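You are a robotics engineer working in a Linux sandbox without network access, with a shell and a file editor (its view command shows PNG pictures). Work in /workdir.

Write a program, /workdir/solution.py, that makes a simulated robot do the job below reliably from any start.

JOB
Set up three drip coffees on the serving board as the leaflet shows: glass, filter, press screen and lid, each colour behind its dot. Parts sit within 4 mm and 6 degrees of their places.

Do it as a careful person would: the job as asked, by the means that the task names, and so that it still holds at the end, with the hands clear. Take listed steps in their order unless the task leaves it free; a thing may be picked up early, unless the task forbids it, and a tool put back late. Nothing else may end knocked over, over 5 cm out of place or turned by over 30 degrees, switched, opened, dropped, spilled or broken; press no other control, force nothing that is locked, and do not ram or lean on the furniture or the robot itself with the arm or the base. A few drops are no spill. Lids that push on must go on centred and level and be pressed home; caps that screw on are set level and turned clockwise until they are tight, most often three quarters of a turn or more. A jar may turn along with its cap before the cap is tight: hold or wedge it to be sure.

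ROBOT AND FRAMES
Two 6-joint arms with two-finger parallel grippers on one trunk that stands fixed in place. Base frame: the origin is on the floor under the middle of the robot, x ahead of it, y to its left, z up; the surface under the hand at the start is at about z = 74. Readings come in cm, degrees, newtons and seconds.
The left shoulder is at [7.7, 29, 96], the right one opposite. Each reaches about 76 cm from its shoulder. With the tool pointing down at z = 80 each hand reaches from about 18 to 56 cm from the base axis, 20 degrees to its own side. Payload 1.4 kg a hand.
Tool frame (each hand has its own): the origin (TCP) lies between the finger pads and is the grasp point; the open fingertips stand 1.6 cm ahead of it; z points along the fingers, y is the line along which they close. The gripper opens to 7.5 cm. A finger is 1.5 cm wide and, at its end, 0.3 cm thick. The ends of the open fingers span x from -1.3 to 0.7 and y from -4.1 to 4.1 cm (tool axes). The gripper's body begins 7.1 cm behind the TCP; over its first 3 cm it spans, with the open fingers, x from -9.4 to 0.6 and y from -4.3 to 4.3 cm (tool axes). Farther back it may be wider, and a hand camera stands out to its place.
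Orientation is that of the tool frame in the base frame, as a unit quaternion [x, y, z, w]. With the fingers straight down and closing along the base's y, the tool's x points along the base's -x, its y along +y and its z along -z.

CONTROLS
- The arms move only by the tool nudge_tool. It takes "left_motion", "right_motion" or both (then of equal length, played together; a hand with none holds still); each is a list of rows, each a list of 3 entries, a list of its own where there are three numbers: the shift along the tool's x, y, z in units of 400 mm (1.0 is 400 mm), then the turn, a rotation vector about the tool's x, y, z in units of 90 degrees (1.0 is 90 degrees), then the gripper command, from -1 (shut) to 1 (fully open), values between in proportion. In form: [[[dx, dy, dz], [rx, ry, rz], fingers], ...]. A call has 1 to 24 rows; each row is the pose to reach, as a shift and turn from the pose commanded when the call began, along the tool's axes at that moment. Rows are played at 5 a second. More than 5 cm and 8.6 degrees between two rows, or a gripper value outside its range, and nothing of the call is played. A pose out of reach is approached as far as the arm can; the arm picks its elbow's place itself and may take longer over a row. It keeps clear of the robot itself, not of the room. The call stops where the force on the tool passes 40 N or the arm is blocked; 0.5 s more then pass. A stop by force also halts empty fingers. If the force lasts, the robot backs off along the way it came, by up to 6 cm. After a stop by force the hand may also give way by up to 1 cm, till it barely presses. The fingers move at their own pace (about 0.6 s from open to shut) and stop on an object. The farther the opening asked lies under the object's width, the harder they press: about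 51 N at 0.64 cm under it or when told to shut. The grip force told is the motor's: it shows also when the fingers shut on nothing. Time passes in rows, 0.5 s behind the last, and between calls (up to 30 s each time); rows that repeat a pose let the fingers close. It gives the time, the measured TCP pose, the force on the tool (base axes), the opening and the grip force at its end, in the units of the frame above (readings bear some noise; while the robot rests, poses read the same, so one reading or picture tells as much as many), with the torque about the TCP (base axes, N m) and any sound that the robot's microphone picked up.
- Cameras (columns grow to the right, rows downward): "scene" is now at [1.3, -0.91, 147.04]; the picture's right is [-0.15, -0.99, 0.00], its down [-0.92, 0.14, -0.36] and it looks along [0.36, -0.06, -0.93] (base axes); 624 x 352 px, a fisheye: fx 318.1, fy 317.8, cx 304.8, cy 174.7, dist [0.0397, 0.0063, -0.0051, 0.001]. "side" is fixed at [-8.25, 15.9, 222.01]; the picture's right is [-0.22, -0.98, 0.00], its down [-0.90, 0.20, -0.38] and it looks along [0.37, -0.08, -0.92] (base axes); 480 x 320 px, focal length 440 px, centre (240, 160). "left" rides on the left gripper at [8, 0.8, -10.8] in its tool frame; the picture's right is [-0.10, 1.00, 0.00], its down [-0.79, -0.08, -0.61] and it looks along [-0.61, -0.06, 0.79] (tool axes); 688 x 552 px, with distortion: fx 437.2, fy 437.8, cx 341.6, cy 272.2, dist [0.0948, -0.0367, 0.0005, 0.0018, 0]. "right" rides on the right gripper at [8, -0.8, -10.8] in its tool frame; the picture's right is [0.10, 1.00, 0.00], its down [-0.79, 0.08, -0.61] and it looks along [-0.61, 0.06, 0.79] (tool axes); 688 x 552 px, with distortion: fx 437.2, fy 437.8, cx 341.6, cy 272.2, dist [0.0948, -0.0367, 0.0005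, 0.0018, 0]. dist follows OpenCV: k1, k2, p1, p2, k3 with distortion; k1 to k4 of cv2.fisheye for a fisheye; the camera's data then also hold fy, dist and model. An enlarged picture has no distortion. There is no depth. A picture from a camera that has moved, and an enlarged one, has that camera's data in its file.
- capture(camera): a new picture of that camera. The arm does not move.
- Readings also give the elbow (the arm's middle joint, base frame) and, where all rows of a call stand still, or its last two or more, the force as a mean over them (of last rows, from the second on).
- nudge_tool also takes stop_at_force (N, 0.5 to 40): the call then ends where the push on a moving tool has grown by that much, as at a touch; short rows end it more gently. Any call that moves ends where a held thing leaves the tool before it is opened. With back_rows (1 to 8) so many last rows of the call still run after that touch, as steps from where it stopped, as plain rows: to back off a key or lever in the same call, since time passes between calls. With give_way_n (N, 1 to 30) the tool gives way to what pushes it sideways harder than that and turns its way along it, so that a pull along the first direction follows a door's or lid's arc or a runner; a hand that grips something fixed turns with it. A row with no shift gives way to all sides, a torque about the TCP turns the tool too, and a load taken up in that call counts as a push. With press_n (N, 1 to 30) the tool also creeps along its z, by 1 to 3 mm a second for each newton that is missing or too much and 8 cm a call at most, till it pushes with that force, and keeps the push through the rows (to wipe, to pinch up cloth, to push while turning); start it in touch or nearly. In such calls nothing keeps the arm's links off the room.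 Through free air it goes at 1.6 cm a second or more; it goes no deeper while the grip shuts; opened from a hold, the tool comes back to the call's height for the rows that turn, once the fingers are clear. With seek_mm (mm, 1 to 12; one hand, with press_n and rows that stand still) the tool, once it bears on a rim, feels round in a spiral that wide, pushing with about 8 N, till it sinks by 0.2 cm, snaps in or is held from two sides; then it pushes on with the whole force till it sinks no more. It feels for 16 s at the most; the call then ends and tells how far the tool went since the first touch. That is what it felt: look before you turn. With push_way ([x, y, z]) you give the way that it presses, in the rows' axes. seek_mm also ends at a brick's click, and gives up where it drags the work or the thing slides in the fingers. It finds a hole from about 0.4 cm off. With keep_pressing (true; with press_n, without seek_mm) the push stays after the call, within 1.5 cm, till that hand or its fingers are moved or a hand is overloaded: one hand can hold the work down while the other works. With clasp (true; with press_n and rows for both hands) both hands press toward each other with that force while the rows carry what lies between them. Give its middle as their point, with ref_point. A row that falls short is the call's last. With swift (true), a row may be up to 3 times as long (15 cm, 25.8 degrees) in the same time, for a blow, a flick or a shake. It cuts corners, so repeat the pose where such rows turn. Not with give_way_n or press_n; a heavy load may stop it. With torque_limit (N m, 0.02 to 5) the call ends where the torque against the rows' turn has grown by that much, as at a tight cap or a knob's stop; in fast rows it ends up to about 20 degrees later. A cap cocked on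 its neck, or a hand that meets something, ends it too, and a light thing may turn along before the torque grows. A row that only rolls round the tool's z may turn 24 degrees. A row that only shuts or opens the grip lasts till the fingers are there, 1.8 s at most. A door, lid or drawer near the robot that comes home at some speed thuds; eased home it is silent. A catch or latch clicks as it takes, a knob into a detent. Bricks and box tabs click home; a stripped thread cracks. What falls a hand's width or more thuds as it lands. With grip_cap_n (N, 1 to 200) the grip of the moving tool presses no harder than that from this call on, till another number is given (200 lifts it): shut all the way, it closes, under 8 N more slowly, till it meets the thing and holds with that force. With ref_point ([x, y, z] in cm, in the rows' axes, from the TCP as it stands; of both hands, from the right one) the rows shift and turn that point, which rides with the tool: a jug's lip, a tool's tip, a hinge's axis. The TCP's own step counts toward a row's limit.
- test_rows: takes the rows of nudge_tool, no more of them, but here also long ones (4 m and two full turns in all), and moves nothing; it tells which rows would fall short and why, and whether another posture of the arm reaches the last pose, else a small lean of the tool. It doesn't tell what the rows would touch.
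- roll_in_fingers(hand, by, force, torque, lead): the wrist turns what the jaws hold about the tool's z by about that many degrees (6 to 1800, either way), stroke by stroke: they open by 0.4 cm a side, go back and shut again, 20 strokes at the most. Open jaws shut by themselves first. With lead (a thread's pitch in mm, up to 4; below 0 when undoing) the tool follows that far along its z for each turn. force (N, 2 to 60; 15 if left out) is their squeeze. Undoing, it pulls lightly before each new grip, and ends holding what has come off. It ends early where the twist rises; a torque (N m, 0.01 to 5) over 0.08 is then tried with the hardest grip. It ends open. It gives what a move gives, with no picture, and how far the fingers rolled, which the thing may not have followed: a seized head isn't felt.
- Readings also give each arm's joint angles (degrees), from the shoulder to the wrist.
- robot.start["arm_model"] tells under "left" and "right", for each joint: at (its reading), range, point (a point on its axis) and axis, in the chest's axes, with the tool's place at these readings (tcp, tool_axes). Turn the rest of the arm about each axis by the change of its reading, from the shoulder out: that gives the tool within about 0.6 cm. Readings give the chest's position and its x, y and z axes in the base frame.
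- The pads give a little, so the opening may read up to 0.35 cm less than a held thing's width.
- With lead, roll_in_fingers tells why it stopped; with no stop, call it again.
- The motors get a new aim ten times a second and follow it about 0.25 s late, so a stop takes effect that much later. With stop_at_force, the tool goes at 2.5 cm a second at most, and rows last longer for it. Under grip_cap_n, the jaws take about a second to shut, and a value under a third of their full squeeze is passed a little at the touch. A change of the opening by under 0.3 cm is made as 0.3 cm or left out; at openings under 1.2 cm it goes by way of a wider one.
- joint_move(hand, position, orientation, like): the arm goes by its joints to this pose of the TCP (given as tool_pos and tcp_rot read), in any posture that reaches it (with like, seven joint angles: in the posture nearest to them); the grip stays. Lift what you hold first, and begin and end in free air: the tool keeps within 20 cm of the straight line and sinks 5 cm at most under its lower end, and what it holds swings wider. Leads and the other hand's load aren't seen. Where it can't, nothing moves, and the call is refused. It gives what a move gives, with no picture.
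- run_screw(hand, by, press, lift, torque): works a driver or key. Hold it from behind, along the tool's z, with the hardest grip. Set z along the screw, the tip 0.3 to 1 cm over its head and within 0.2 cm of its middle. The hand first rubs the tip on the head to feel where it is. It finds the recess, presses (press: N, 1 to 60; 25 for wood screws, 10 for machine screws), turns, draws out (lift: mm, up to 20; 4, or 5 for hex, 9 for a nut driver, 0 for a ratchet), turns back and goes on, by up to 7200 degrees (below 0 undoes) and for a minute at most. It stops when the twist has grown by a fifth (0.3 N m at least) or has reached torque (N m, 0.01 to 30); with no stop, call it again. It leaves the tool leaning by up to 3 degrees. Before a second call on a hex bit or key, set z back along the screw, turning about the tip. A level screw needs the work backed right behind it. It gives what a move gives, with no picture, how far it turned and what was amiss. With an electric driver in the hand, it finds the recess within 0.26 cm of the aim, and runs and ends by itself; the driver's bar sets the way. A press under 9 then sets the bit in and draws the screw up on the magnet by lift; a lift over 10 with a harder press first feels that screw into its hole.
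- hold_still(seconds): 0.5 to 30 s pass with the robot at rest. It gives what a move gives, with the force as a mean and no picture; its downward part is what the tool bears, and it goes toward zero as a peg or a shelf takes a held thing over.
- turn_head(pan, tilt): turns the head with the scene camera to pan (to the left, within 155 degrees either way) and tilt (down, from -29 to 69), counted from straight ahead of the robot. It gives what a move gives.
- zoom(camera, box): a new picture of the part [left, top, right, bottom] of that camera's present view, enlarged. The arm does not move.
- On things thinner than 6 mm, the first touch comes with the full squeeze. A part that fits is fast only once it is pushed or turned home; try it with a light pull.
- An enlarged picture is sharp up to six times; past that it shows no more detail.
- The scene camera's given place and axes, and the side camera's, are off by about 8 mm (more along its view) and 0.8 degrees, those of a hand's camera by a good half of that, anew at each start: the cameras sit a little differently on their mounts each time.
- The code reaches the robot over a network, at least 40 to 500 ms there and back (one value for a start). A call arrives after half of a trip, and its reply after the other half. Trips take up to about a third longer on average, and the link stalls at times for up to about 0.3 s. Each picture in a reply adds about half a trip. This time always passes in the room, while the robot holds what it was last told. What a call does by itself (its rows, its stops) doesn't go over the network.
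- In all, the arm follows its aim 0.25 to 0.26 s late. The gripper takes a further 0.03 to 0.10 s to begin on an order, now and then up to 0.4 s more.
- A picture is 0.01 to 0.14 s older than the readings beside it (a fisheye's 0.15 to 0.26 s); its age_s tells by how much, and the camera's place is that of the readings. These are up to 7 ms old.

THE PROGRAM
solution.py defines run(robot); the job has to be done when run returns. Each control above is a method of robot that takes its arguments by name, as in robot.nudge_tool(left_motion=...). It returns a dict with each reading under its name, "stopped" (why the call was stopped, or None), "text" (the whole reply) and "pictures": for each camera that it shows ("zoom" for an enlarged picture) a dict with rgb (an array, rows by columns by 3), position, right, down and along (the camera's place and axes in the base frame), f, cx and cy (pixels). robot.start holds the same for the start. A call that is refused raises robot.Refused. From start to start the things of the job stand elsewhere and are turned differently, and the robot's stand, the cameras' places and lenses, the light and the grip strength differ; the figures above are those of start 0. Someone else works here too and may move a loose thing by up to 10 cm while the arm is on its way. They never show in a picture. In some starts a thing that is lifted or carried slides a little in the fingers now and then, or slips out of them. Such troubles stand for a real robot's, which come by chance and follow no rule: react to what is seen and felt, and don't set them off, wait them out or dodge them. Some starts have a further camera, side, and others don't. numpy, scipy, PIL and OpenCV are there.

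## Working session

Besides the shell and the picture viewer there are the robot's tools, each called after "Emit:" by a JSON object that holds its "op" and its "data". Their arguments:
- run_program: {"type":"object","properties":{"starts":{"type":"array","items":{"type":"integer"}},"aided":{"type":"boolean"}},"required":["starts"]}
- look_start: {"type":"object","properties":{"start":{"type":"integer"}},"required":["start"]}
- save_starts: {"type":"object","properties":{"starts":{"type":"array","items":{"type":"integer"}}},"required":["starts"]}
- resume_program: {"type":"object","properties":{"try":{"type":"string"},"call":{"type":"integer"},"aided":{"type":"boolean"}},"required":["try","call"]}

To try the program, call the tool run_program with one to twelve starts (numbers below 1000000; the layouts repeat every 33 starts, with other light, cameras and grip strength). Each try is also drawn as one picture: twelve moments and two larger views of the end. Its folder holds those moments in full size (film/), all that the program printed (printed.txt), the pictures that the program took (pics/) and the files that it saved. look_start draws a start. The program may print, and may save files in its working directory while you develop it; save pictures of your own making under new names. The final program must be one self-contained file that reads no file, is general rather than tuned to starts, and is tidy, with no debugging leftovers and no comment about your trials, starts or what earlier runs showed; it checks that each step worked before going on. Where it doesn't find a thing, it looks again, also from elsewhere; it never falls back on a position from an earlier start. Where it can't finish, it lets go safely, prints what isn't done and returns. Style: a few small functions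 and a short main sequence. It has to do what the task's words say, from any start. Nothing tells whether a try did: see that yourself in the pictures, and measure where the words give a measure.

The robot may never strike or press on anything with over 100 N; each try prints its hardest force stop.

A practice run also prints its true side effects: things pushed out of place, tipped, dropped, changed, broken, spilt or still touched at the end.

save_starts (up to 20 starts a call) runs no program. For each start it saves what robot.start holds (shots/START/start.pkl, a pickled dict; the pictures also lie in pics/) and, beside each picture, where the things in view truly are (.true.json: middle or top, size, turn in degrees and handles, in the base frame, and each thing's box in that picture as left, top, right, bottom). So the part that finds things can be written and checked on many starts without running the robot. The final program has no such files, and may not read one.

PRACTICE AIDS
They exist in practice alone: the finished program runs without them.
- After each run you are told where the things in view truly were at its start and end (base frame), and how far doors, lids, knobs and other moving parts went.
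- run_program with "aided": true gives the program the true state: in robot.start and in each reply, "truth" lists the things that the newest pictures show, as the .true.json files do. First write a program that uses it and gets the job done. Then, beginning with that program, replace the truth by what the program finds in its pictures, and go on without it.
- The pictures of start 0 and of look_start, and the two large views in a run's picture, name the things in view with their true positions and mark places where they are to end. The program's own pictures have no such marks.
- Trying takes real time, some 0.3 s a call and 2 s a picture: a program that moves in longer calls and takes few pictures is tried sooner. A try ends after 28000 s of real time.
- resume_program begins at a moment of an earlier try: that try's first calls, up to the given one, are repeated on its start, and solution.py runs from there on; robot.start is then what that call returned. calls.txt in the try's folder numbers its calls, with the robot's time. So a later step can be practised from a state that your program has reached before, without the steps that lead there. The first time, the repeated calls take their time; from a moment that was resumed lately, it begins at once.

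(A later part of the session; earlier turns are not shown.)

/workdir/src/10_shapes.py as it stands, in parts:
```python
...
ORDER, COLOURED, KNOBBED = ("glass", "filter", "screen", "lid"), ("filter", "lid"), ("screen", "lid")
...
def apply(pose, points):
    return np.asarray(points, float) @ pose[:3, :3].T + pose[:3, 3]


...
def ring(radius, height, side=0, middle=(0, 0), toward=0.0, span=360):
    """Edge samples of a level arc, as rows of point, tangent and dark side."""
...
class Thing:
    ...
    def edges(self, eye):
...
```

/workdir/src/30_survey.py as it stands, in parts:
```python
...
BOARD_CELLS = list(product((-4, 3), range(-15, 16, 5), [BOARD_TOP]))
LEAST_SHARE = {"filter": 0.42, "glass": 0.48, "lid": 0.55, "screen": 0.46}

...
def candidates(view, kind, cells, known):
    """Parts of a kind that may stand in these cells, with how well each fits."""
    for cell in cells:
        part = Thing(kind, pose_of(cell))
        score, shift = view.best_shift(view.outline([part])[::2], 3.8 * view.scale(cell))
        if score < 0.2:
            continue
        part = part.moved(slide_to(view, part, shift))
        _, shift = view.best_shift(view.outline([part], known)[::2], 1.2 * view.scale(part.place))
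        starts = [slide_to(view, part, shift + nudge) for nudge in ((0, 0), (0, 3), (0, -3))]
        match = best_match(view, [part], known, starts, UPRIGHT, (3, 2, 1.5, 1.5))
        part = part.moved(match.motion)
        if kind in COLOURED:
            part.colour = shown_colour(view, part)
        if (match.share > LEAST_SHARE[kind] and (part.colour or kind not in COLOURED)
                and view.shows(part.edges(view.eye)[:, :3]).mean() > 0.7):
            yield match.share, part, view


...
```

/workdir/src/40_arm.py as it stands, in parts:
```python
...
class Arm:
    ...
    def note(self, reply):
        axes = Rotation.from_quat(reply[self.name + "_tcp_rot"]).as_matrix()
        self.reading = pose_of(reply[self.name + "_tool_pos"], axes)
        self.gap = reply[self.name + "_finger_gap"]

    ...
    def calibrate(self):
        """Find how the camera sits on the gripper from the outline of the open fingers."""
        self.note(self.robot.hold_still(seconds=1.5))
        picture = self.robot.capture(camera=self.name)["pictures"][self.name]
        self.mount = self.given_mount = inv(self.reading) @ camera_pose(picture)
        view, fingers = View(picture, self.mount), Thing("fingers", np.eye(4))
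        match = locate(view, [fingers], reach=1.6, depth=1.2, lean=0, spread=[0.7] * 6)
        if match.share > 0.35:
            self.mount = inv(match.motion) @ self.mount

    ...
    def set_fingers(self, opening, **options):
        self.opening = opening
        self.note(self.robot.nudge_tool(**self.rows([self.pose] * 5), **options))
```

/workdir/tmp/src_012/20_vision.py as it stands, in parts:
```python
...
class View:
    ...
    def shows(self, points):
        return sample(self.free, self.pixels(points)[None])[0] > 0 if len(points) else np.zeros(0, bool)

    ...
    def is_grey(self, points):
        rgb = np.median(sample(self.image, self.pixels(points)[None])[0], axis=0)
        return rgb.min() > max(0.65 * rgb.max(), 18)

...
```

```bash
cd /workdir && python3 - <<'E'
def sub(f,a,b):
    s=open(f).read();assert s.count(a)==1,(f,a,s.count(a));open(f,'w').write(s.replace(a,b))
f='src/30_survey.py'
sub(f,'''        if (match.share > LEAST_SHARE[kind] and (part.colour or kind not in COLOURED)
                and view.shows(part.edges(view.eye)[:, :3]).mean() > 0.7):''','''        steel = kind == "screen" and view.is_grey(apply(part.pose, ring(1.5, 0.3)[:, :3]))
        if (match.share > LEAST_SHARE[kind] and (part.colour or steel or kind == "glass")
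                and view.shows(part.edges(view.eye)[:, :3]).mean() > 0.7):''')
sub(f,'"glass": 0.48, "lid": 0.55, "screen": 0.46','"glass": 0.46, "lid": 0.55, "screen": 0.42')
sub(f,'if score < 0.2:','if score < 0.25:')
sub('src/40_arm.py','self.note(self.robot.hold_still(seconds=1.5))','self.set_fingers(7.5)')
E
./build.sh; grep -nE "^ *[0-9]+ t|TAKE|PRINT" runs/015_start13/out.txt | grep -B1 "PRINT" | head -2 | cut -c1-120; awk '/TAKE right screen  \[ 44.53/{f=1} f&&/^ *[0-9]+ t/{print} /PRINT/{if(f)exit}' runs/015_start13/out.txt | tail -8 | cut -c1-100
```

```text
568:261 t501 l rows 18 [45.83 17.13 96.5 ] F [ 6.  -2.5  2.8] gap 7.5 0.0  SHORT 
571:PRINT Looking again: no screen is found within reach.
251 t478 r rows 3 [48.91 -7.47 92.43] F [2.8 1.4 0.2] gap 1.28 18.0   
252 t480 r rows 7 [48.9  -7.45 89.1 ] F [-0.4  0.1  1.7] gap 1.28 18.5   
254 t483 r rows 5 [48.9  -7.45 89.1 ] F [ 0.5 -0.2  0.2] gap 2.08 0.1   
255 t485 r rows 4 [48.99 -7.46 93.38] F [-4.2 -3.2 -2.8] gap 2.08 0.1   
256 t486 r rows 4 [45.42 -9.29 93.46] F [4.1 1.6 0.8] gap 2.08 0.0   
258 t490 r rows 11 [ 51.4  -28.96  96.98] F [-12.   -0.7  -4.6] gap 2.08 0.2   
260 t497 r rows 19 [ 20.26 -49.78  99.71] F [-1.5  1.8 -1.7] gap 2.08 0.0   
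261 t501 l rows 18 [45.83 17.13 96.5 ] F [ 6.  -2.5  2.8] gap 7.5 0.0  SHORT 
```

Emit:
{"op": "resume_program", "data": {"try": "015_start17", "call": 219, "aided": true}}

```text
start 17: the program ran to its end; ended at 703 s after 166 calls; force stops 0; side effects: none; picture: runs/016_start17/film.png
truly, at the start (base frame, cm): coffee glass middle [39.7, 16.0, 77.8], turned -29.0 degrees; coffee filter middle [39.2, 43.3, 76.9], turned -89.0 degrees; press screen middle [36.7, -3.1, 75.6], turned -94.0 degrees; filter lid middle [46.7, -29.0, 75.4], turned -108.0 degrees; coffee glass middle [49.5, 28.5, 77.8], turned -87.0 degrees; coffee filter middle [70.6, 37.4, 76.9], turned -111.0 degrees; press screen middle [49.2, -14.3, 75.6], turned -68.0 degrees; filter lid middle [64.9, -27.1, 75.4], turned -72.0 degrees; coffee glass middle [50.7, 38.2, 77.8], turned -94.0 degrees; coffee filter middle [68.9, 53.2, 76.9], turned -120.0 degrees; press screen middle [58.4, -16.3, 75.6], turned -62.0 degrees; filter lid middle [67.8, -37.3, 75.4], turned -63.0 degrees
truly, at the end (base frame, cm): coffee glass middle [54.8, -3.5, 79.0], turned -56.0 degrees; coffee filter middle [54.7, 17.5, 85.0], turned -127.0 degrees; press screen middle [54.7, -3.6, 86.1], turned -62.0 degrees; filter lid middle [54.7, 17.6, 88.7], turned -28.0 degrees; coffee glass middle [54.7, 6.9, 79.0], turned -115.0 degrees; coffee filter middle [54.7, 7.1, 85.0], turned -143.0 degrees; press screen middle [54.6, 17.5, 86.1], turned -54.0 degrees; filter lid middle [54.7, 7.1, 88.7], turned -29.0 degrees; coffee glass middle [54.8, 17.6, 79.0], turned -119.0 degrees; coffee filter middle [54.7, -3.5, 85.0], turned -175.0 degrees; press screen middle [54.8, 7.0, 86.1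], turned -42.0 degrees; filter lid middle [54.6, -3.4, 88.7], turned -27.0 degrees
calls 166 pics 57 cpu 35
```

```bash
cd /workdir; ls; ls runs | tail -30; wc -l src/*; cat build.sh
```

```text
build.sh
dev
pics
runs
shots
solution.py
src
start0
tmp
011_start7
012_start11
012_start12
012_start13
012_start14
012_start16
012_start18
012_start19
012_start20
012_start21
012_start22
012_start23
012_start8
013_start11
013_start13
013_start14
013_start16
013_start21
013_start22
013_start5
013_start8
014_start0
014_start1
015_start13
015_start17
015_start2
015_start21
015_start5
015_start9
016_start17
  191 src/10_shapes.py
  208 src/20_vision.py
  133 src/30_survey.py
  134 src/40_arm.py
  100 src/50_plan.py
  156 src/60_hands.py
  195 src/70_job.py
 1117 total
#!/bin/sh
cd /workdir
if [ "$1" = final ]; then cat src/*.py > solution.py; else cat src/*.py dev/debug.py > solution.py; fi
python3 -c "import solution"
```

```bash
cd /workdir; cat src/10_shapes.py src/20_vision.py
```

```text
"""Set up three drip coffees: glasses, filters, press screens and lids, in the leaflet's order.

All parts are round, so they are found by matching the outlines of their known shapes to the
edges in a picture. The head camera lays out the table and checks every step; the hand cameras
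steer each grasp and each placing. Lengths are in cm, angles in degrees, poses are 4 x 4.
"""
from collections import namedtuple
from contextlib import suppress
from dataclasses import dataclass, replace
from functools import cached_property
from itertools import islice, product

import cv2
import numpy as np
from numpy.lib.stride_tricks import sliding_window_view
from numpy.linalg import inv, norm
from scipy.spatial.transform import Rotation


class Setback(Exception):
    """A step went wrong in a way that a fresh look at the table may mend."""


# ---------------------------------------------------------------- shapes

TABLE = 74.0
UP = np.array([0.0, 0.0, 1.0])
HUES = {"red": 0.0, "yellow": 45.0, "blue": 218.0}
ORDER, COLOURED, KNOBBED = ("glass", "filter", "screen", "lid"), ("filter", "lid"), ("screen", "lid")

# hull: (radius, height) from the foot up.
# rings: (radius, height, side, half); side 1 is darker inside, -1 darker outside, 0 either;
#        half 1 shows only toward the viewer, -1 only against the background, 0 all round.
# walls: (radius, height, radius, height, side) of the stretches whose silhouette shows.
Shape = namedtuple("Shape", "hull rings walls")
SHAPES = {
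    "glass": Shape(
        [(2.2, 0), (2.4, 0.2), (2.9, 7.5)],
        [(2.9, 7.5, 1, 0), (2.62, 7.5, -1, 0), (2.4, 0.2, 0, 1)],
        [(2.41, 0.3, 2.88, 7.2, 0)]),
    "filter": Shape(
        [(2.1, 0), (2.37, 0.25), (2.37, 0.59), (3.6, 0.6), (3.9, 0.8), (3.81, 0.9), (2.67, 0.91), (2.67, 5.45),
         (2.76, 5.55), (2.76, 5.8)],
        [(2.54, 5.8, 1, 0), (2.76, 5.77, 0, -1), (3.9, 0.8, 0, 0), (3.81, 0.9, 0, 0)],
        [(2.67, 1.2, 2.67, 5.4, 0)]),
    "screen": Shape(
        [(2.1, 0), (2.3, 0.12), (2.3, 0.6), (0.3, 0.61), (0.3, 1.8), (0.68, 2.0), (0.68, 3.1), (0.6, 3.2)],
        [(2.32, 0.6, 0, 0), (2.16, 0.6, 0, 0), (2.3, 0.12, 0, 1), (0.6, 3.2, 0, -1)],
        [(0.3, 0.7, 0.3, 1.8, 0), (0.68, 2.0, 0.68, 3.1, 0)]),
    "lid": Shape(
        [(2.15, 0), (2.33, 0.2), (2.33, 0.6), (2.88, 0.61), (2.9, 0.83), (2.0, 1.1), (0.55, 1.3),
         (0.72, 1.65), (0.72, 2.7), (0.65, 2.8)],
        [(2.9, 0.83, 0, 0), (2.88, 0.61, 0, 1), (0.66, 2.8, 1, -1)],
        [(0.72, 1.65, 0.72, 2.7, 1)]),
}
COFFEE = 2.4
BOARD_HALF, BOARD_TOP = np.array([6.0, 15.75]), 2.2
RECESSES = [(1.0, 10.5), (1.0, 0.0), (1.0, -10.5)]
RECESS_RADIUS, DOT_RADIUS, DOT_X = 2.61, 1.05, -4.25

# Silhouette of one finger in the tool frame, y counted outward from its pad.
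FINGER = np.array([
    (0.63, 2.40, -5.2), (0.63, 1.90, -3.8), (0.64, 1.35, -2.5), (0.65, 0.93, -1.5),
    (0.65, 0.66, -0.5), (0.66, 0.49, 0.5), (0.66, 0.31, 1.45), (0.6, 0.29, 1.6), (0.6, 0.04, 1.6),
    (-0.49, 0.0, 1.3), (-1.52, 0.02, 0.3), (-2.59, 0.06, -1.0), (-4.27, 0.10, -2.5)])


def pose_of(place=(0, 0, 0), axes=np.eye(3)):
    pose = np.eye(4)
    pose[:3, :3], pose[:3, 3] = axes, place
    return pose


def turn(vector):
    return Rotation.from_rotvec(vector, degrees=True).as_matrix()


def spin_of(pose):
    return Rotation.from_matrix(pose[:3, :3]).as_rotvec(degrees=True)


def about(pivot, axes, shift=0.0):
    """The motion that turns about a point and then shifts."""
    return pose_of(pivot - axes @ pivot + shift, axes)


def apply(pose, points):
    return np.asarray(points, float) @ pose[:3, :3].T + pose[:3, 3]


def unit(vectors):
    return vectors / (norm(vectors, axis=-1, keepdims=True) + 1e-9)


def bearing(vector):
    return np.degrees(np.arctan2(vector[1], vector[0]))


def ring(radius, height, side=0, middle=(0, 0), toward=0.0, span=360):
    """Edge samples of a level arc, as rows of point, tangent and dark side."""
    count = max(6, int(radius * span / 12))
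    angle = np.radians(toward + span * ((np.arange(count) + 0.5) / count - 0.5))
    cos, sin, one = np.cos(angle), np.sin(angle), np.ones(count)
    return np.c_[middle[0] + radius * cos, middle[1] + radius * sin, height * one,
                 -sin, cos, 0 * one, side * one]


def line(start, end, side=0):
    """Edge samples of a straight edge; side 1 is darker on its left."""
    way = np.subtract(end, start)
    count = max(2, int(norm(way) / 0.25))
    points = start + ((np.arange(count) + 0.5) / count)[:, None] * way
    return np.c_[points, np.tile([*unit(way), side], (count, 1))]


def round_edges(shape, eye):
    toward = bearing(eye)
    edges = [ring(r, z, side, toward=toward + 180 * (half < 0 and eye[2] > z), span=170 if half else 360)
             for r, z, side, half in shape.rings]
    for r0, z0, r1, z1, side in shape.walls:
        level = r0 + (r1 - r0) * (eye[2] - z0) / (z1 - z0)
        graze = np.arccos(np.clip(level / norm(eye[:2]), -1, 1))
        for sign in (1, -1):
            angle = np.radians(toward) + sign * graze
            out = np.array([np.cos(angle), np.sin(angle), 0])
            edges.append(line(r0 * out + z0 * UP, r1 * out + z1 * UP, side * sign))
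    return edges


def board_edges(eye):
    corners = [np.r_[BOARD_HALF * s, BOARD_TOP] for s in ((-1, -1), (1, -1), (1, 1), (-1, 1))]
    edges = [line(a, b, int(np.cross(b - a, eye - a)[2] > 0))
             for a, b in zip(corners, corners[1:] + corners[:1])]
    for x, y in RECESSES:
        edges += [ring(RECESS_RADIUS, BOARD_TOP, 1, (x, y)), ring(DOT_RADIUS, BOARD_TOP, 0, (DOT_X, y))]
    return edges


def finger_outlines(gap):
    return [(FINGER + [0, gap / 2, 0]) * [1, sign, 1] for sign in (1, -1)]


@dataclass(eq=False)
class Thing:
    """A part, the board or a pair of open fingers; a part's origin is the middle of its foot."""
    kind: str
    pose: np.ndarray
    colour: str = ""

    @property
    def place(self):
        return self.pose[:3, 3]

    @property
    def size(self):
        """Radius and height of a part."""
        return np.max(SHAPES[self.kind].hull, axis=0)

    def moved(self, motion):
        return replace(self, pose=motion @ self.pose)

    def edges(self, eye):
        eye = apply(inv(self.pose), eye)
        if self.kind == "board":
            edges = board_edges(eye)
        elif self.kind == "fingers":
            edges = [line(a, b, side) for outline, side in zip(finger_outlines(7.5), (1, -1))
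                     for a, b in zip(outline, outline[1:])]
        else:
            edges = round_edges(SHAPES[self.kind], eye)
        edges = np.vstack(edges)
        return np.c_[apply(self.pose, edges[:, :3]), edges[:, 3:6] @ self.pose[:3, :3].T, edges[:, 6]]

    def hides(self, points, eye, margin):
        """Which points this thing, grown by the margin, hides from the eye."""
        hidden = np.zeros(len(points), bool)
        if self.kind not in SHAPES:
            return hidden
        points, eye = apply(inv(self.pose), points), apply(inv(self.pose), eye)
        rays, middle = unit(eye - points), UP * self.size[1] / 2
        near = norm(np.cross(middle - points, rays), axis=1) < 5.5
        points, rays = points[near], rays[near]
        lengths = ((middle - points) * rays).sum(1)[:, None] + np.arange(-5, 5, 0.15)
        path = points[:, None] + np.clip(lengths, 0.1, norm(eye - points, axis=1)[:, None])[..., None] * rays[:, None]
        radii, heights = np.transpose(SHAPES[self.kind].hull)
        out = np.hypot(path[..., 0], path[..., 1])
        solid = out < np.interp(path[..., 2], heights, radii + margin, 0, 0)
        if self.kind == "filter":
            solid &= (out > 2.4) | (path[..., 2] < COFFEE)
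        hidden[near] = solid.any(1)
        return hidden

# ---------------------------------------------------------------- matching outlines to pictures

# share of the outline that lies on edges; merit is that less a toll for an unlikely motion
Match = namedtuple("Match", "motion share merit")


def camera_pose(picture):
    axes = np.transpose([picture["right"], picture["down"], picture["along"]])
    return pose_of(picture["position"], Rotation.from_matrix(axes).as_matrix())


def to_pixels(picture, points):
    """Pixels of points given in the camera's own frame."""
    depth = np.maximum(points[..., 2], 1e-3)
    x, y = points[..., 0] / depth, points[..., 1] / depth
    r2 = x * x + y * y + 1e-12
    if picture.get("model") == "fisheye":
        angle = np.arctan(np.sqrt(r2))
        gain = angle * np.polyval([*picture["dist"][::-1], 1], angle ** 2) / np.sqrt(r2)
        x, y = x * gain, y * gain
    elif "dist" in picture:
        k1, k2, p1, p2, k3 = picture["dist"]
        gain = np.polyval([k3, k2, k1, 1], np.minimum(r2, 1.5))
        x, y = (x * gain + 2 * p1 * x * y + p2 * (r2 + 2 * x * x),
                y * gain + 2 * p2 * x * y + p1 * (r2 + 2 * y * y))
    return np.stack([x * picture["f"] + picture["cx"],
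                     y * picture.get("fy", picture["f"]) + picture["cy"]], -1)


def sample(image, pixels):
    pixels = pixels.astype(np.float32)
    return cv2.remap(image, pixels[..., 0], pixels[..., 1], cv2.INTER_LINEAR, borderMode=cv2.BORDER_REPLICATE)


class View:
    """A picture, the pose of its camera, and the pixels that the gripper leaves free."""

    def __init__(self, picture, pose):
        self.picture, self.pose = picture, pose
        self.image = cv2.GaussianBlur(picture["rgb"].astype(np.float32), (0, 0), 0.8)
        self.free = np.pad(np.ones(np.subtract(self.image.shape[:2], 6), np.uint8), 3)

    @property
    def eye(self):
        return self.pose[:3, 3]

    def pixels(self, points):
        return to_pixels(self.picture, apply(inv(self.pose), points))

    def scale(self, point):
        """Pixels per cm at a point."""
        return self.picture["f"] / max(apply(inv(self.pose), point)[2], 1.0)

    def shows(self, points):
        return sample(self.free, self.pixels(points)[None])[0] > 0 if len(points) else np.zeros(0, bool)

    def outline(self, things, others=()):
        """The edge samples of the things that lie in the picture and that no thing hides."""
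        found = []
        for thing in things:
            edges = thing.edges(self.eye)
            edges = edges[self.shows(edges[:, :3])]
            for other in (*things, *others):
                edges = edges[~other.hides(edges[:, :3], self.eye, -0.04 if other is thing else 0.12)]
            found.append(edges)
        return np.vstack(found)

    def trace(self, edges):
        """Pixels of edge samples, and the unit normals that point to their left."""
        pixels = self.pixels(edges[:, :3])
        along = unit(self.pixels(edges[:, :3] + 0.01 * edges[:, 3:6]) - pixels)
        return pixels, along[:, ::-1] * [1, -1]

    @cached_property
    def edge_maps(self):
        """Edge evidence at half size for 16 directions: darker that way, then either way."""
        small = cv2.pyrDown(self.image)
        level = cv2.GaussianBlur(small.mean(2), (0, 0), 3)[..., None] + 40
        gx, gy = (cv2.Sobel(small, -1, *d) / level for d in ((1, 0), (0, 1)))
        maps = np.zeros((32, *small.shape[:2]), np.float32)
        for k, angle in enumerate(np.arange(16) * np.pi / 8):
            across = gx * np.float32(np.cos(angle)) + gy * np.float32(np.sin(angle))
            slant = norm(gy * np.float32(np.cos(angle)) - gx * np.float32(np.sin(angle)), axis=2)
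            for index, step in ((k, -across.sum(2) / 3 ** 0.5), (k + 16, norm(across, axis=2))):
                step = np.maximum(step - slant, 0)
                maps[index] = cv2.dilate(step / (step + 0.5), np.ones((3, 3)))
        maps[:, self.free[::2, ::2] == 0] = 0.15
        return maps

    def best_shift(self, edges, reach):
        """Score and pixel shift of the best overlay of the edges within reach pixels."""
        pixels, normals = self.trace(edges)
        normals = normals * np.where(edges[:, 6:] < 0, -1, 1)
        kinds = np.round(np.arctan2(normals[:, 1], normals[:, 0]) * 8 / np.pi).astype(int) % 16
        half = int(reach / 2) + 1
        _, height, width = self.edge_maps.shape
        total = np.full((2 * half + 1, 2 * half + 1), 0.15 * len(edges), np.float32)
        for kind, (x, y) in zip(kinds + 16 * (edges[:, 6] == 0), np.round(pixels / 2).astype(int) - half):
            x0, y0, x1, y1 = max(x, 0), max(y, 0), min(x + len(total), width), min(y + len(total), height)
            if x0 < x1 and y0 < y1:
                total[y0 - y:y1 - y, x0 - x:x1 - x] += self.edge_maps[kind, y0:y1, x0:x1] - 0.15
        _, score, _, at = cv2.minMaxLoc(cv2.blur(total, (2, 2)) + total)
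        return score / 2 / max(len(edges), 1), 2.0 * (np.array(at) - half)

    def nearest_edges(self, edges, reach):
        """For each sample: pixels along its normal to the likeliest edge, and that edge's contrast."""
        pixels, normals = self.trace(edges)
        offsets = np.arange(-reach - 1.5, reach + 1.6, 0.5)
        lines = pixels[:, None] + offsets[:, None] * normals[:, None]
        along = normals[:, None, ::-1] * [1, -1]
        profile = sum(sample(self.image, lines + k * along) for k in (-1.5, 0, 1.5)) / 3
        step = (profile[:, :-4] - profile[:, 4:]) / (profile.mean((1, 2))[:, None, None] + 40)
        side = edges[:, 6:]
        step = np.where(side == 0, norm(step, axis=2), side * step.sum(2) / 3 ** 0.5)
        before, middle, after, offsets = step[:, :-2], step[:, 1:-1], step[:, 2:], offsets[3:-3]
        peaks = np.where((middle > before) & (middle >= after), np.maximum(middle, 0), 0)
        best = np.arange(len(edges)), (np.sqrt(peaks) * np.exp(-(offsets / reach) ** 2)).argmax(1)
        fine = 0.25 * (before - after) / np.minimum(before - 2 * middle + after, -1e-6)
        return offsets[best[1]] + np.clip(fine[best], -0.5, 0.5), peaks[best]

    def is_grey(self, points):
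        rgb = np.median(sample(self.image, self.pixels(points)[None])[0], axis=0)
        return rgb.min() > max(0.65 * rgb.max(), 18)

    def colour_at(self, points):
        """Name of the colour that most of the points show, or "" if there is none."""
        rgb = sample(self.image, self.pixels(points)[None])
        hue, saturation, _ = cv2.cvtColor(rgb, cv2.COLOR_RGB2HSV)[0].T
        shares = {name: np.mean((abs((hue - at + 180) % 360 - 180) < 20) & (saturation > 0.4))
                  for name, at in HUES.items()}
        name = max(shares, key=shares.get)
        return name if shares[name] > 0.5 else ""


def moved_edges(edges, motion):
    return np.c_[apply(motion, edges[:, :3]), edges[:, 3:6] @ motion[:3, :3].T, edges[:, 6]]


def refine(view, outline, motion, spread, reaches):
    """Move an outline as one body, from a first motion on, till it lies on the picture's edges.

    spread tells how far off it may be: cm along x, y, z and degrees about them.
    """
    if len(outline) < 12:
        return Match(motion, 0.0, 0.0)
    origin = outline[:, :3].mean(0)
    for reach in reaches:
        edges = moved_edges(outline, motion)
        offsets, contrast = view.nearest_edges(edges, reach)
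        pixels, normals = view.trace(edges)
        slopes = ((view.pixels(edges[:, :3] + 0.01 * np.eye(3)[:, None]) - pixels) * normals).sum(2).T / 0.01
        pivot = apply(motion, origin)
        slopes = np.c_[slopes, np.radians(np.cross(edges[:, :3] - pivot, slopes))]
        gone = np.r_[pivot - origin, spin_of(motion)]
        prior, step = 1 / np.square(spread), np.zeros(6)
        for _ in range(6):
            weights = contrast / (contrast + 0.1) / (1 + ((offsets - slopes @ step) / (reach / 3)) ** 2)
            step = np.linalg.solve(slopes.T * weights @ slopes + np.diag(prior),
                                   slopes.T * weights @ offsets - prior * gone)
        motion = about(pivot, turn(step[3:]), step[:3]) @ motion
    share = np.mean(contrast / (contrast + 0.05) * np.exp(-(offsets - slopes @ step) ** 2))
    return Match(motion, share, share - 0.015 * prior @ (gone + step) ** 2)


def best_match(view, things, others, motions, spread, reaches):
    """The best fit from several first motions, the first of which decides what is in sight."""
    outline = view.outline([thing.moved(motions[0]) for thing in things], others)
    outline = moved_edges(outline, inv(motions[0]))
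    return max((refine(view, outline, motion, spread, reaches) for motion in motions), key=lambda match: match.merit)


def locate(view, things, others=(), reach=2.0, depth=1.5, lean=4.0, spread=None):
    """Search for the things around where they are thought to be, then refine the best guesses.

    They may be reach cm off across the view, depth cm along it, and lean by lean degrees.
    """
    edges = view.outline(things, others)
    if len(edges) < 12:
        return Match(np.eye(4), 0.0, 0.0)
    middle = np.median(edges[:, :3], axis=0)
    ray, scale = unit(middle - view.eye), view.scale(middle)
    level = unit(np.cross(ray, UP))
    guesses = []
    for far, pitch, roll in product(steps(depth, 0.5), steps(lean, 3.0), steps(min(lean, 6.0), 4.0)):
        motion = about(middle, turn(pitch * level + roll * ray), far * ray)
        score, shift = view.best_shift(moved_edges(edges[::len(edges) // 200 + 1], motion), reach * scale)
        aim = middle + view.pose[:3, :2] @ shift / scale
        swing = turn(np.degrees(np.cross(ray, unit(aim - view.eye))))
        guesses.append((score, about(view.eye, swing) @ motion))
    guesses.sort(key=lambda guess: -guess[0])
    spread = spread or [max(reach, depth)] * 3 + [lean, lean, lean if things[-1].kind == "board" else 0.2]
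    starts = [motion for _, motion in guesses[:8]] + [np.eye(4)]
    match = best_match(view, things, others, starts, spread, (5, 3, 2))
    for _ in range(3):
        pivot, last = apply(match.motion, middle), match
        hops = [about(pivot, turn(pitch * min(lean, 2.0) * level), (far * ray + 3 * drop * np.cross(ray, level) / scale))
                for far, pitch, drop in product((0, -0.4, 0.4), (0, -1, 1), (0, -1, 1)) if abs(pitch) + abs(drop) < 2]
        match = best_match(view, things, others, [hop @ match.motion for hop in hops], spread, (3, 2, 1.5))
        if match.merit < last.merit + 0.02:
            break
    return best_match(view, things, others, [match.motion], spread, (2, 1.5, 1.5))


def steps(limit, step):
    count = int(np.ceil(limit / step - 0.3))
    return step * np.arange(-count, count + 1)
```

```bash
cd /workdir; cat src/30_survey.py src/40_arm.py
```

```text
# ---------------------------------------------------------------- finding things on the table

UPRIGHT = [3, 3, 0.02, 0.1, 0.1, 0.1]
TABLE_CELLS = list(product(range(24, 84, 6), range(-66, 67, 6), [TABLE]))
BOARD_CELLS = list(product((-4, 3), range(-15, 16, 5), [BOARD_TOP]))
LEAST_SHARE = {"filter": 0.42, "glass": 0.46, "lid": 0.55, "screen": 0.42}


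def slide_to(view, thing, shift):
    """The motion along the table that moves a thing's picture by so many pixels."""
    ray = thing.place + view.pose[:3, :2] @ shift / view.scale(thing.place) - view.eye
    return pose_of(view.eye + ray * (thing.place[2] - view.eye[2]) / ray[2] - thing.place)


def find_board(view, load, slack):
    """The board; load stands on it, in its frame, and slack scales its height and lean."""
    fits = []
    for x in (40, 47, 54, 61):
        guesses = []
        for y, yaw in product(range(-18, 19, 9), range(-24, 25, 3)):
            board = Thing("board", pose_of((x, y, TABLE), turn(yaw * UP)))
            score, shift = view.best_shift(board.edges(view.eye)[::6], 5 * view.scale(board.place))
            guesses.append((score, board.moved(slide_to(view, board, shift))))
        board = max(guesses, key=lambda guess: guess[0])[1]
        match = locate(view, [board], [part.moved(board.pose) for part in load], 1.5, 3 * slack, 2 * slack,
                       spread=[3, 3, 3 * slack, 2 * slack, 2 * slack, 3])
        fits.append((match.share, board.moved(match.motion)))
    share, board = max(fits, key=lambda fit: fit[0])
    if share < 0.4:
        raise Setback("the board is not found")
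    return board


def dot_colours(view, board):
    colours = [view.colour_at(apply(board.pose, ring(0.5, BOARD_TOP, 0, (DOT_X, y))[:, :3])) for _, y in RECESSES]
    if sorted(colours) != sorted(HUES):
        raise Setback("the dots cannot be told apart")
    return colours


def shown_colour(view, part):
    """The colour of a filter's wall or of a lid's top."""
    toward = bearing(apply(inv(part.pose), view.eye))
    spots = (ring(2.7, 3.0, toward=toward, span=100) if part.kind == "filter"
             else ring(2.0, 1.17, toward=toward, span=200))
    return view.colour_at(apply(part.pose, spots[:, :3]))


def seen_at(view, part, others):
    """The part as the head sees it in or near its seat, or None."""
    upright = locate(view, [part], others, 0.6, 0.0, 0.0, spread=[0.5, 0.5, 0.01, 0.05, 0.05, 0.05])
    leaning = locate(view, [part], others, 1.2, 0.0, 6.0, spread=[0.5, 0.5, 0.15, 5.0, 5.0, 0.2])
    match = leaning if leaning.merit > upright.merit + 0.05 else upright
    seen = part.moved(match.motion)
    if part.kind in KNOBBED and not view.is_grey(apply(seen.pose, ring(0.3, seen.size[1])[:, :3])):
        return None
    fits = match.share > (0.56 if part.kind == "lid" else 0.38)
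    return seen if fits and (not part.colour or shown_colour(view, seen) == part.colour) else None


def candidates(view, kind, cells, known):
    """Parts of a kind that may stand in these cells, with how well each fits."""
    for cell in cells:
        part = Thing(kind, pose_of(cell))
        score, shift = view.best_shift(view.outline([part])[::2], 3.8 * view.scale(cell))
        if score < 0.25:
            continue
        part = part.moved(slide_to(view, part, shift))
        _, shift = view.best_shift(view.outline([part], known)[::2], 1.2 * view.scale(part.place))
        starts = [slide_to(view, part, shift + nudge) for nudge in ((0, 0), (0, 3), (0, -3))]
        match = best_match(view, [part], known, starts, UPRIGHT, (3, 2, 1.5, 1.5))
        part = part.moved(match.motion)
        if kind in COLOURED:
            part.colour = shown_colour(view, part)
        steel = kind == "screen" and view.is_grey(apply(part.pose, ring(1.5, 0.3)[:, :3]))
        if (match.share > LEAST_SHARE[kind] and (part.colour or steel or kind == "glass")
                and view.shows(part.edges(view.eye)[:, :3]).mean() > 0.7):
            yield match.share, part, view


def stands_free(part, things, margin):
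    """Whether a part keeps a margin from the things; over the table's height it has to be on the board."""
    for thing in things:
        local = apply(inv(thing.pose), part.place)
        room = (abs(local[:2]) - BOARD_HALF).max() if thing.kind == "board" else norm(local[:2]) - thing.size[0]
        if room > 0 if thing.kind == "board" and local[2] > 1 else room < part.size[0] + margin:
            return False
    return True


def find_parts(views, wanted, known):
    """Those of the wanted (kind, colour) pairs that the views show beside the known things, the board first."""
    cells = np.vstack([TABLE_CELLS, apply(known[0].pose, BOARD_CELLS)])
    off_centre = [abs(view.pixels(cells) / view.free.shape[::-1] - 0.5).max(1) for view in views]
    shares = [cells[(np.argmin(off_centre, 0) == k) & (off < 0.5)] for k, off in enumerate(off_centre)]
    wanted, found = list(wanted), []
    for kind in [kind for kind in LEAST_SHARE if kind in dict(wanted)]:
        options = [option for view, own in zip(views, shares) for option in candidates(view, kind, own, known)]
        for _, part, view in sorted(options, key=lambda option: -option[0]):
            if ((kind, part.colour) in wanted and stands_free(part, known + found, -1.2)
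                    and len(view.outline([part], known + found)) > 0.5 * len(view.outline([part]))):
                wanted.remove((kind, part.colour))
                found.append(part)
    return found


class Head:
    def __init__(self, robot):
        self.robot, self.mount, self.pan, self.scene = robot, np.eye(4), None, None

    def views(self, pan, aims, half):
        """Enlarged views round the aims, reaching half pixels of the plain picture to each side."""
        if pan != self.pan:
            self.robot.turn_head(pan=pan, tilt=58)
            self.pan, self.scene = pan, self.robot.capture(camera="scene")["pictures"]["scene"]
        scene = self.scene
        middles = View(scene, camera_pose(scene) @ self.mount).pixels(aims)
        views = []
        for x, y in np.clip(middles, half, np.subtract(scene["rgb"].shape[1::-1], half)).tolist():
            picture = self.robot.zoom(camera="scene", box=[x - half, y - half, x + half, y + half])["pictures"]["zoom"]
            views.append(View(picture, camera_pose(picture) @ self.mount))
        return views

    def level(self, views, board):
        """Correct the camera's pose so that the board lies flat on the table; gives the board."""
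        fix = about(views[0].eye, turn(np.degrees(np.cross(board.pose[:3, 2], UP))))
        fix = pose_of(UP * (TABLE - apply(fix, board.place)[2])) @ fix
        self.mount = self.mount @ inv(views[0].pose) @ fix @ views[0].pose
        for view in views:
            view.pose = fix @ view.pose
        return board.moved(fix)


# ---------------------------------------------------------------- an arm with its camera

FULL_STRETCH = 51.35


def tool_axes(heading, tilt):
    """Fingers pointing down, then tilted forward along a heading; they close level."""
    return Rotation.from_euler("ZY", [heading, 180 - tilt], degrees=True).as_matrix()


def between(start, goal, share):
    return about(start[:3, 3], turn(share * spin_of(goal @ inv(start))), share * (goal - start)[:3, 3]) @ start


def apart(a, b):
    """Distance and angle between two poses."""
    return norm((a - b)[:3, 3]), norm(spin_of(inv(a) @ b))


def steps_along(corners, pace, swing):
    """Poses on the straight lines through the corners, at most pace cm and swing degrees apart."""
    poses = []
    for start, goal in zip(corners, corners[1:]):
        count = int(max(np.divide(apart(start, goal), (pace, swing))) + 0.99)
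        poses += [between(start, goal, (k + 1) / count) for k in range(count)]
    return poses or corners[-1:]


def shifted(pose, shift):
    return pose_of(shift) @ pose


class Arm:
    """Poses are where the tool truly is: the motors' reading plus the error that the camera saw."""

    def __init__(self, robot, name):
        self.robot, self.name = robot, name
        self.side = 1 if name == "left" else -1
        self.shoulder = np.array([6.0, 30.0 * self.side, 96.0])
        self.rest = pose_of((22, 48 * self.side, 98), tool_axes(40 * self.side, 10))
        self.ready = pose_of((44, 22 * self.side, 94), tool_axes(-12 * self.side, 27))
        self.error = np.eye(4)
        self.opening = 7.5
        self.held = self.source = None
        self.note(robot.start)
        self.mount = self.given_mount = None

    def note(self, reply):
        axes = Rotation.from_quat(reply[self.name + "_tcp_rot"]).as_matrix()
        self.reading = pose_of(reply[self.name + "_tool_pos"], axes)
        self.gap = reply[self.name + "_finger_gap"]

    @property
    def pose(self):
        return about(self.reading[:3, 3], self.error[:3, :3], self.error[:3, 3]) @ self.reading

    def correct(self, motion):
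        """Take in that fixed things appeared moved by this motion, if the arm can be that far off."""
        true = inv(motion) @ self.pose
        distance, angle = apart(true, self.reading)
        if distance < 3.2 and angle < 12:
            self.error = pose_of((true - self.reading)[:3, 3], true[:3, :3] @ self.reading[:3, :3].T)
        return distance < 3.2 and angle < 12

    def look(self):
        picture = self.robot.capture(camera=self.name)["pictures"][self.name]
        self.reading = camera_pose(picture) @ inv(self.given_mount)
        view = View(picture, self.pose @ self.mount)
        for outline in finger_outlines(self.gap):
            corners = np.vstack([outline, outline[0] - 2 * UP, outline[-1] + (-4, 0, -4)])
            hull = cv2.convexHull(view.pixels(apply(self.pose, corners)).astype(np.int32))
            cv2.fillPoly(view.free, [hull], 0)
            cv2.polylines(view.free, [hull], True, 0, 9)
        view.free[int(view.pixels(apply(self.pose, (0.7, 0, -6.0)))[1]):] = 0
        return view

    def calibrate(self):
        """Find how the camera sits on the gripper from the outline of the open fingers."""
        self.set_fingers(7.5)
        picture = self.robot.capture(camera=self.name)["pictures"][self.name]
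        self.mount = self.given_mount = inv(self.reading) @ camera_pose(picture)
        view, fingers = View(picture, self.mount), Thing("fingers", np.eye(4))
        match = locate(view, [fingers], reach=1.6, depth=1.2, lean=0, spread=[0.7] * 6)
        if match.share > 0.35:
            self.mount = inv(match.motion) @ self.mount

    def as_read(self, pose):
        return pose_of(pose[:3, 3] - self.error[:3, 3], self.error[:3, :3].T @ pose[:3, :3])

    def stretch(self, pose):
        """Distance from the shoulder to the wrist's first joint."""
        pose = self.as_read(pose)
        wrist = apply(pose, (-4.4, 0, -16.67))
        out = unit((wrist - self.shoulder) * (1, 1, 0))
        along = unit(out * (pose[:3, 2] @ out) + UP * pose[2, 2])
        return norm(wrist - 7.38 * along - self.shoulder - 2 * out)

    def within_reach(self, pose):
        """The pose, drawn toward the shoulder as far as the arm's length asks."""
        for _ in range(3):
            excess = max(self.stretch(pose) - FULL_STRETCH, 0)
            pose = shifted(pose, excess * unit((self.shoulder - pose[:3, 3]) * (1, 1, 0)))
        return pose

    def rows(self, poses):
        moves = [inv(self.reading) @ self.as_read(self.within_reach(pose)) for pose in poses]
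        return {self.name + "_motion": [[(move[:3, 3] / 40).tolist(), (spin_of(move) / 90).tolist(),
                                         self.opening / 3.75 - 1] for move in moves]}

    def reaches(self, first, second):
        return "fall short" not in self.robot.test_rows(**self.rows([self.ready, first, self.ready, second]))["text"]

    def move(self, *goals, pace=4.0):
        """Go along straight lines through the goals, at pace cm a row, easing out at the end."""
        poses = [self.pose] + steps_along([self.pose, *goals], pace, 7)
        poses[-1:] = [between(poses[-2], poses[-1], 0.7), poses[-1]]
        for first in range(1, len(poses), 24):
            part = poses[first:first + 24]
            reply = self.robot.nudge_tool(**self.rows(part))
            self.note(reply)
            if reply["stopped"] or apart(self.pose, self.within_reach(part[-1]))[0] > 0.9 and first + 24 < len(poses):
                raise Setback(f"the {self.name} arm did not get there ({reply['stopped'] or 'out of reach'})")

    def settle(self, goal, tolerance):
        """Make up for what the joints' friction leaves undone; the height counts half."""
        for _ in range(6):
            if norm((goal - self.pose)[:3, 3] * (1, 1, 0.5)) > tolerance:
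                self.move(goal, pace=0.6)

    def set_fingers(self, opening, **options):
        self.opening = opening
        self.note(self.robot.nudge_tool(**self.rows([self.pose] * 5), **options))
```

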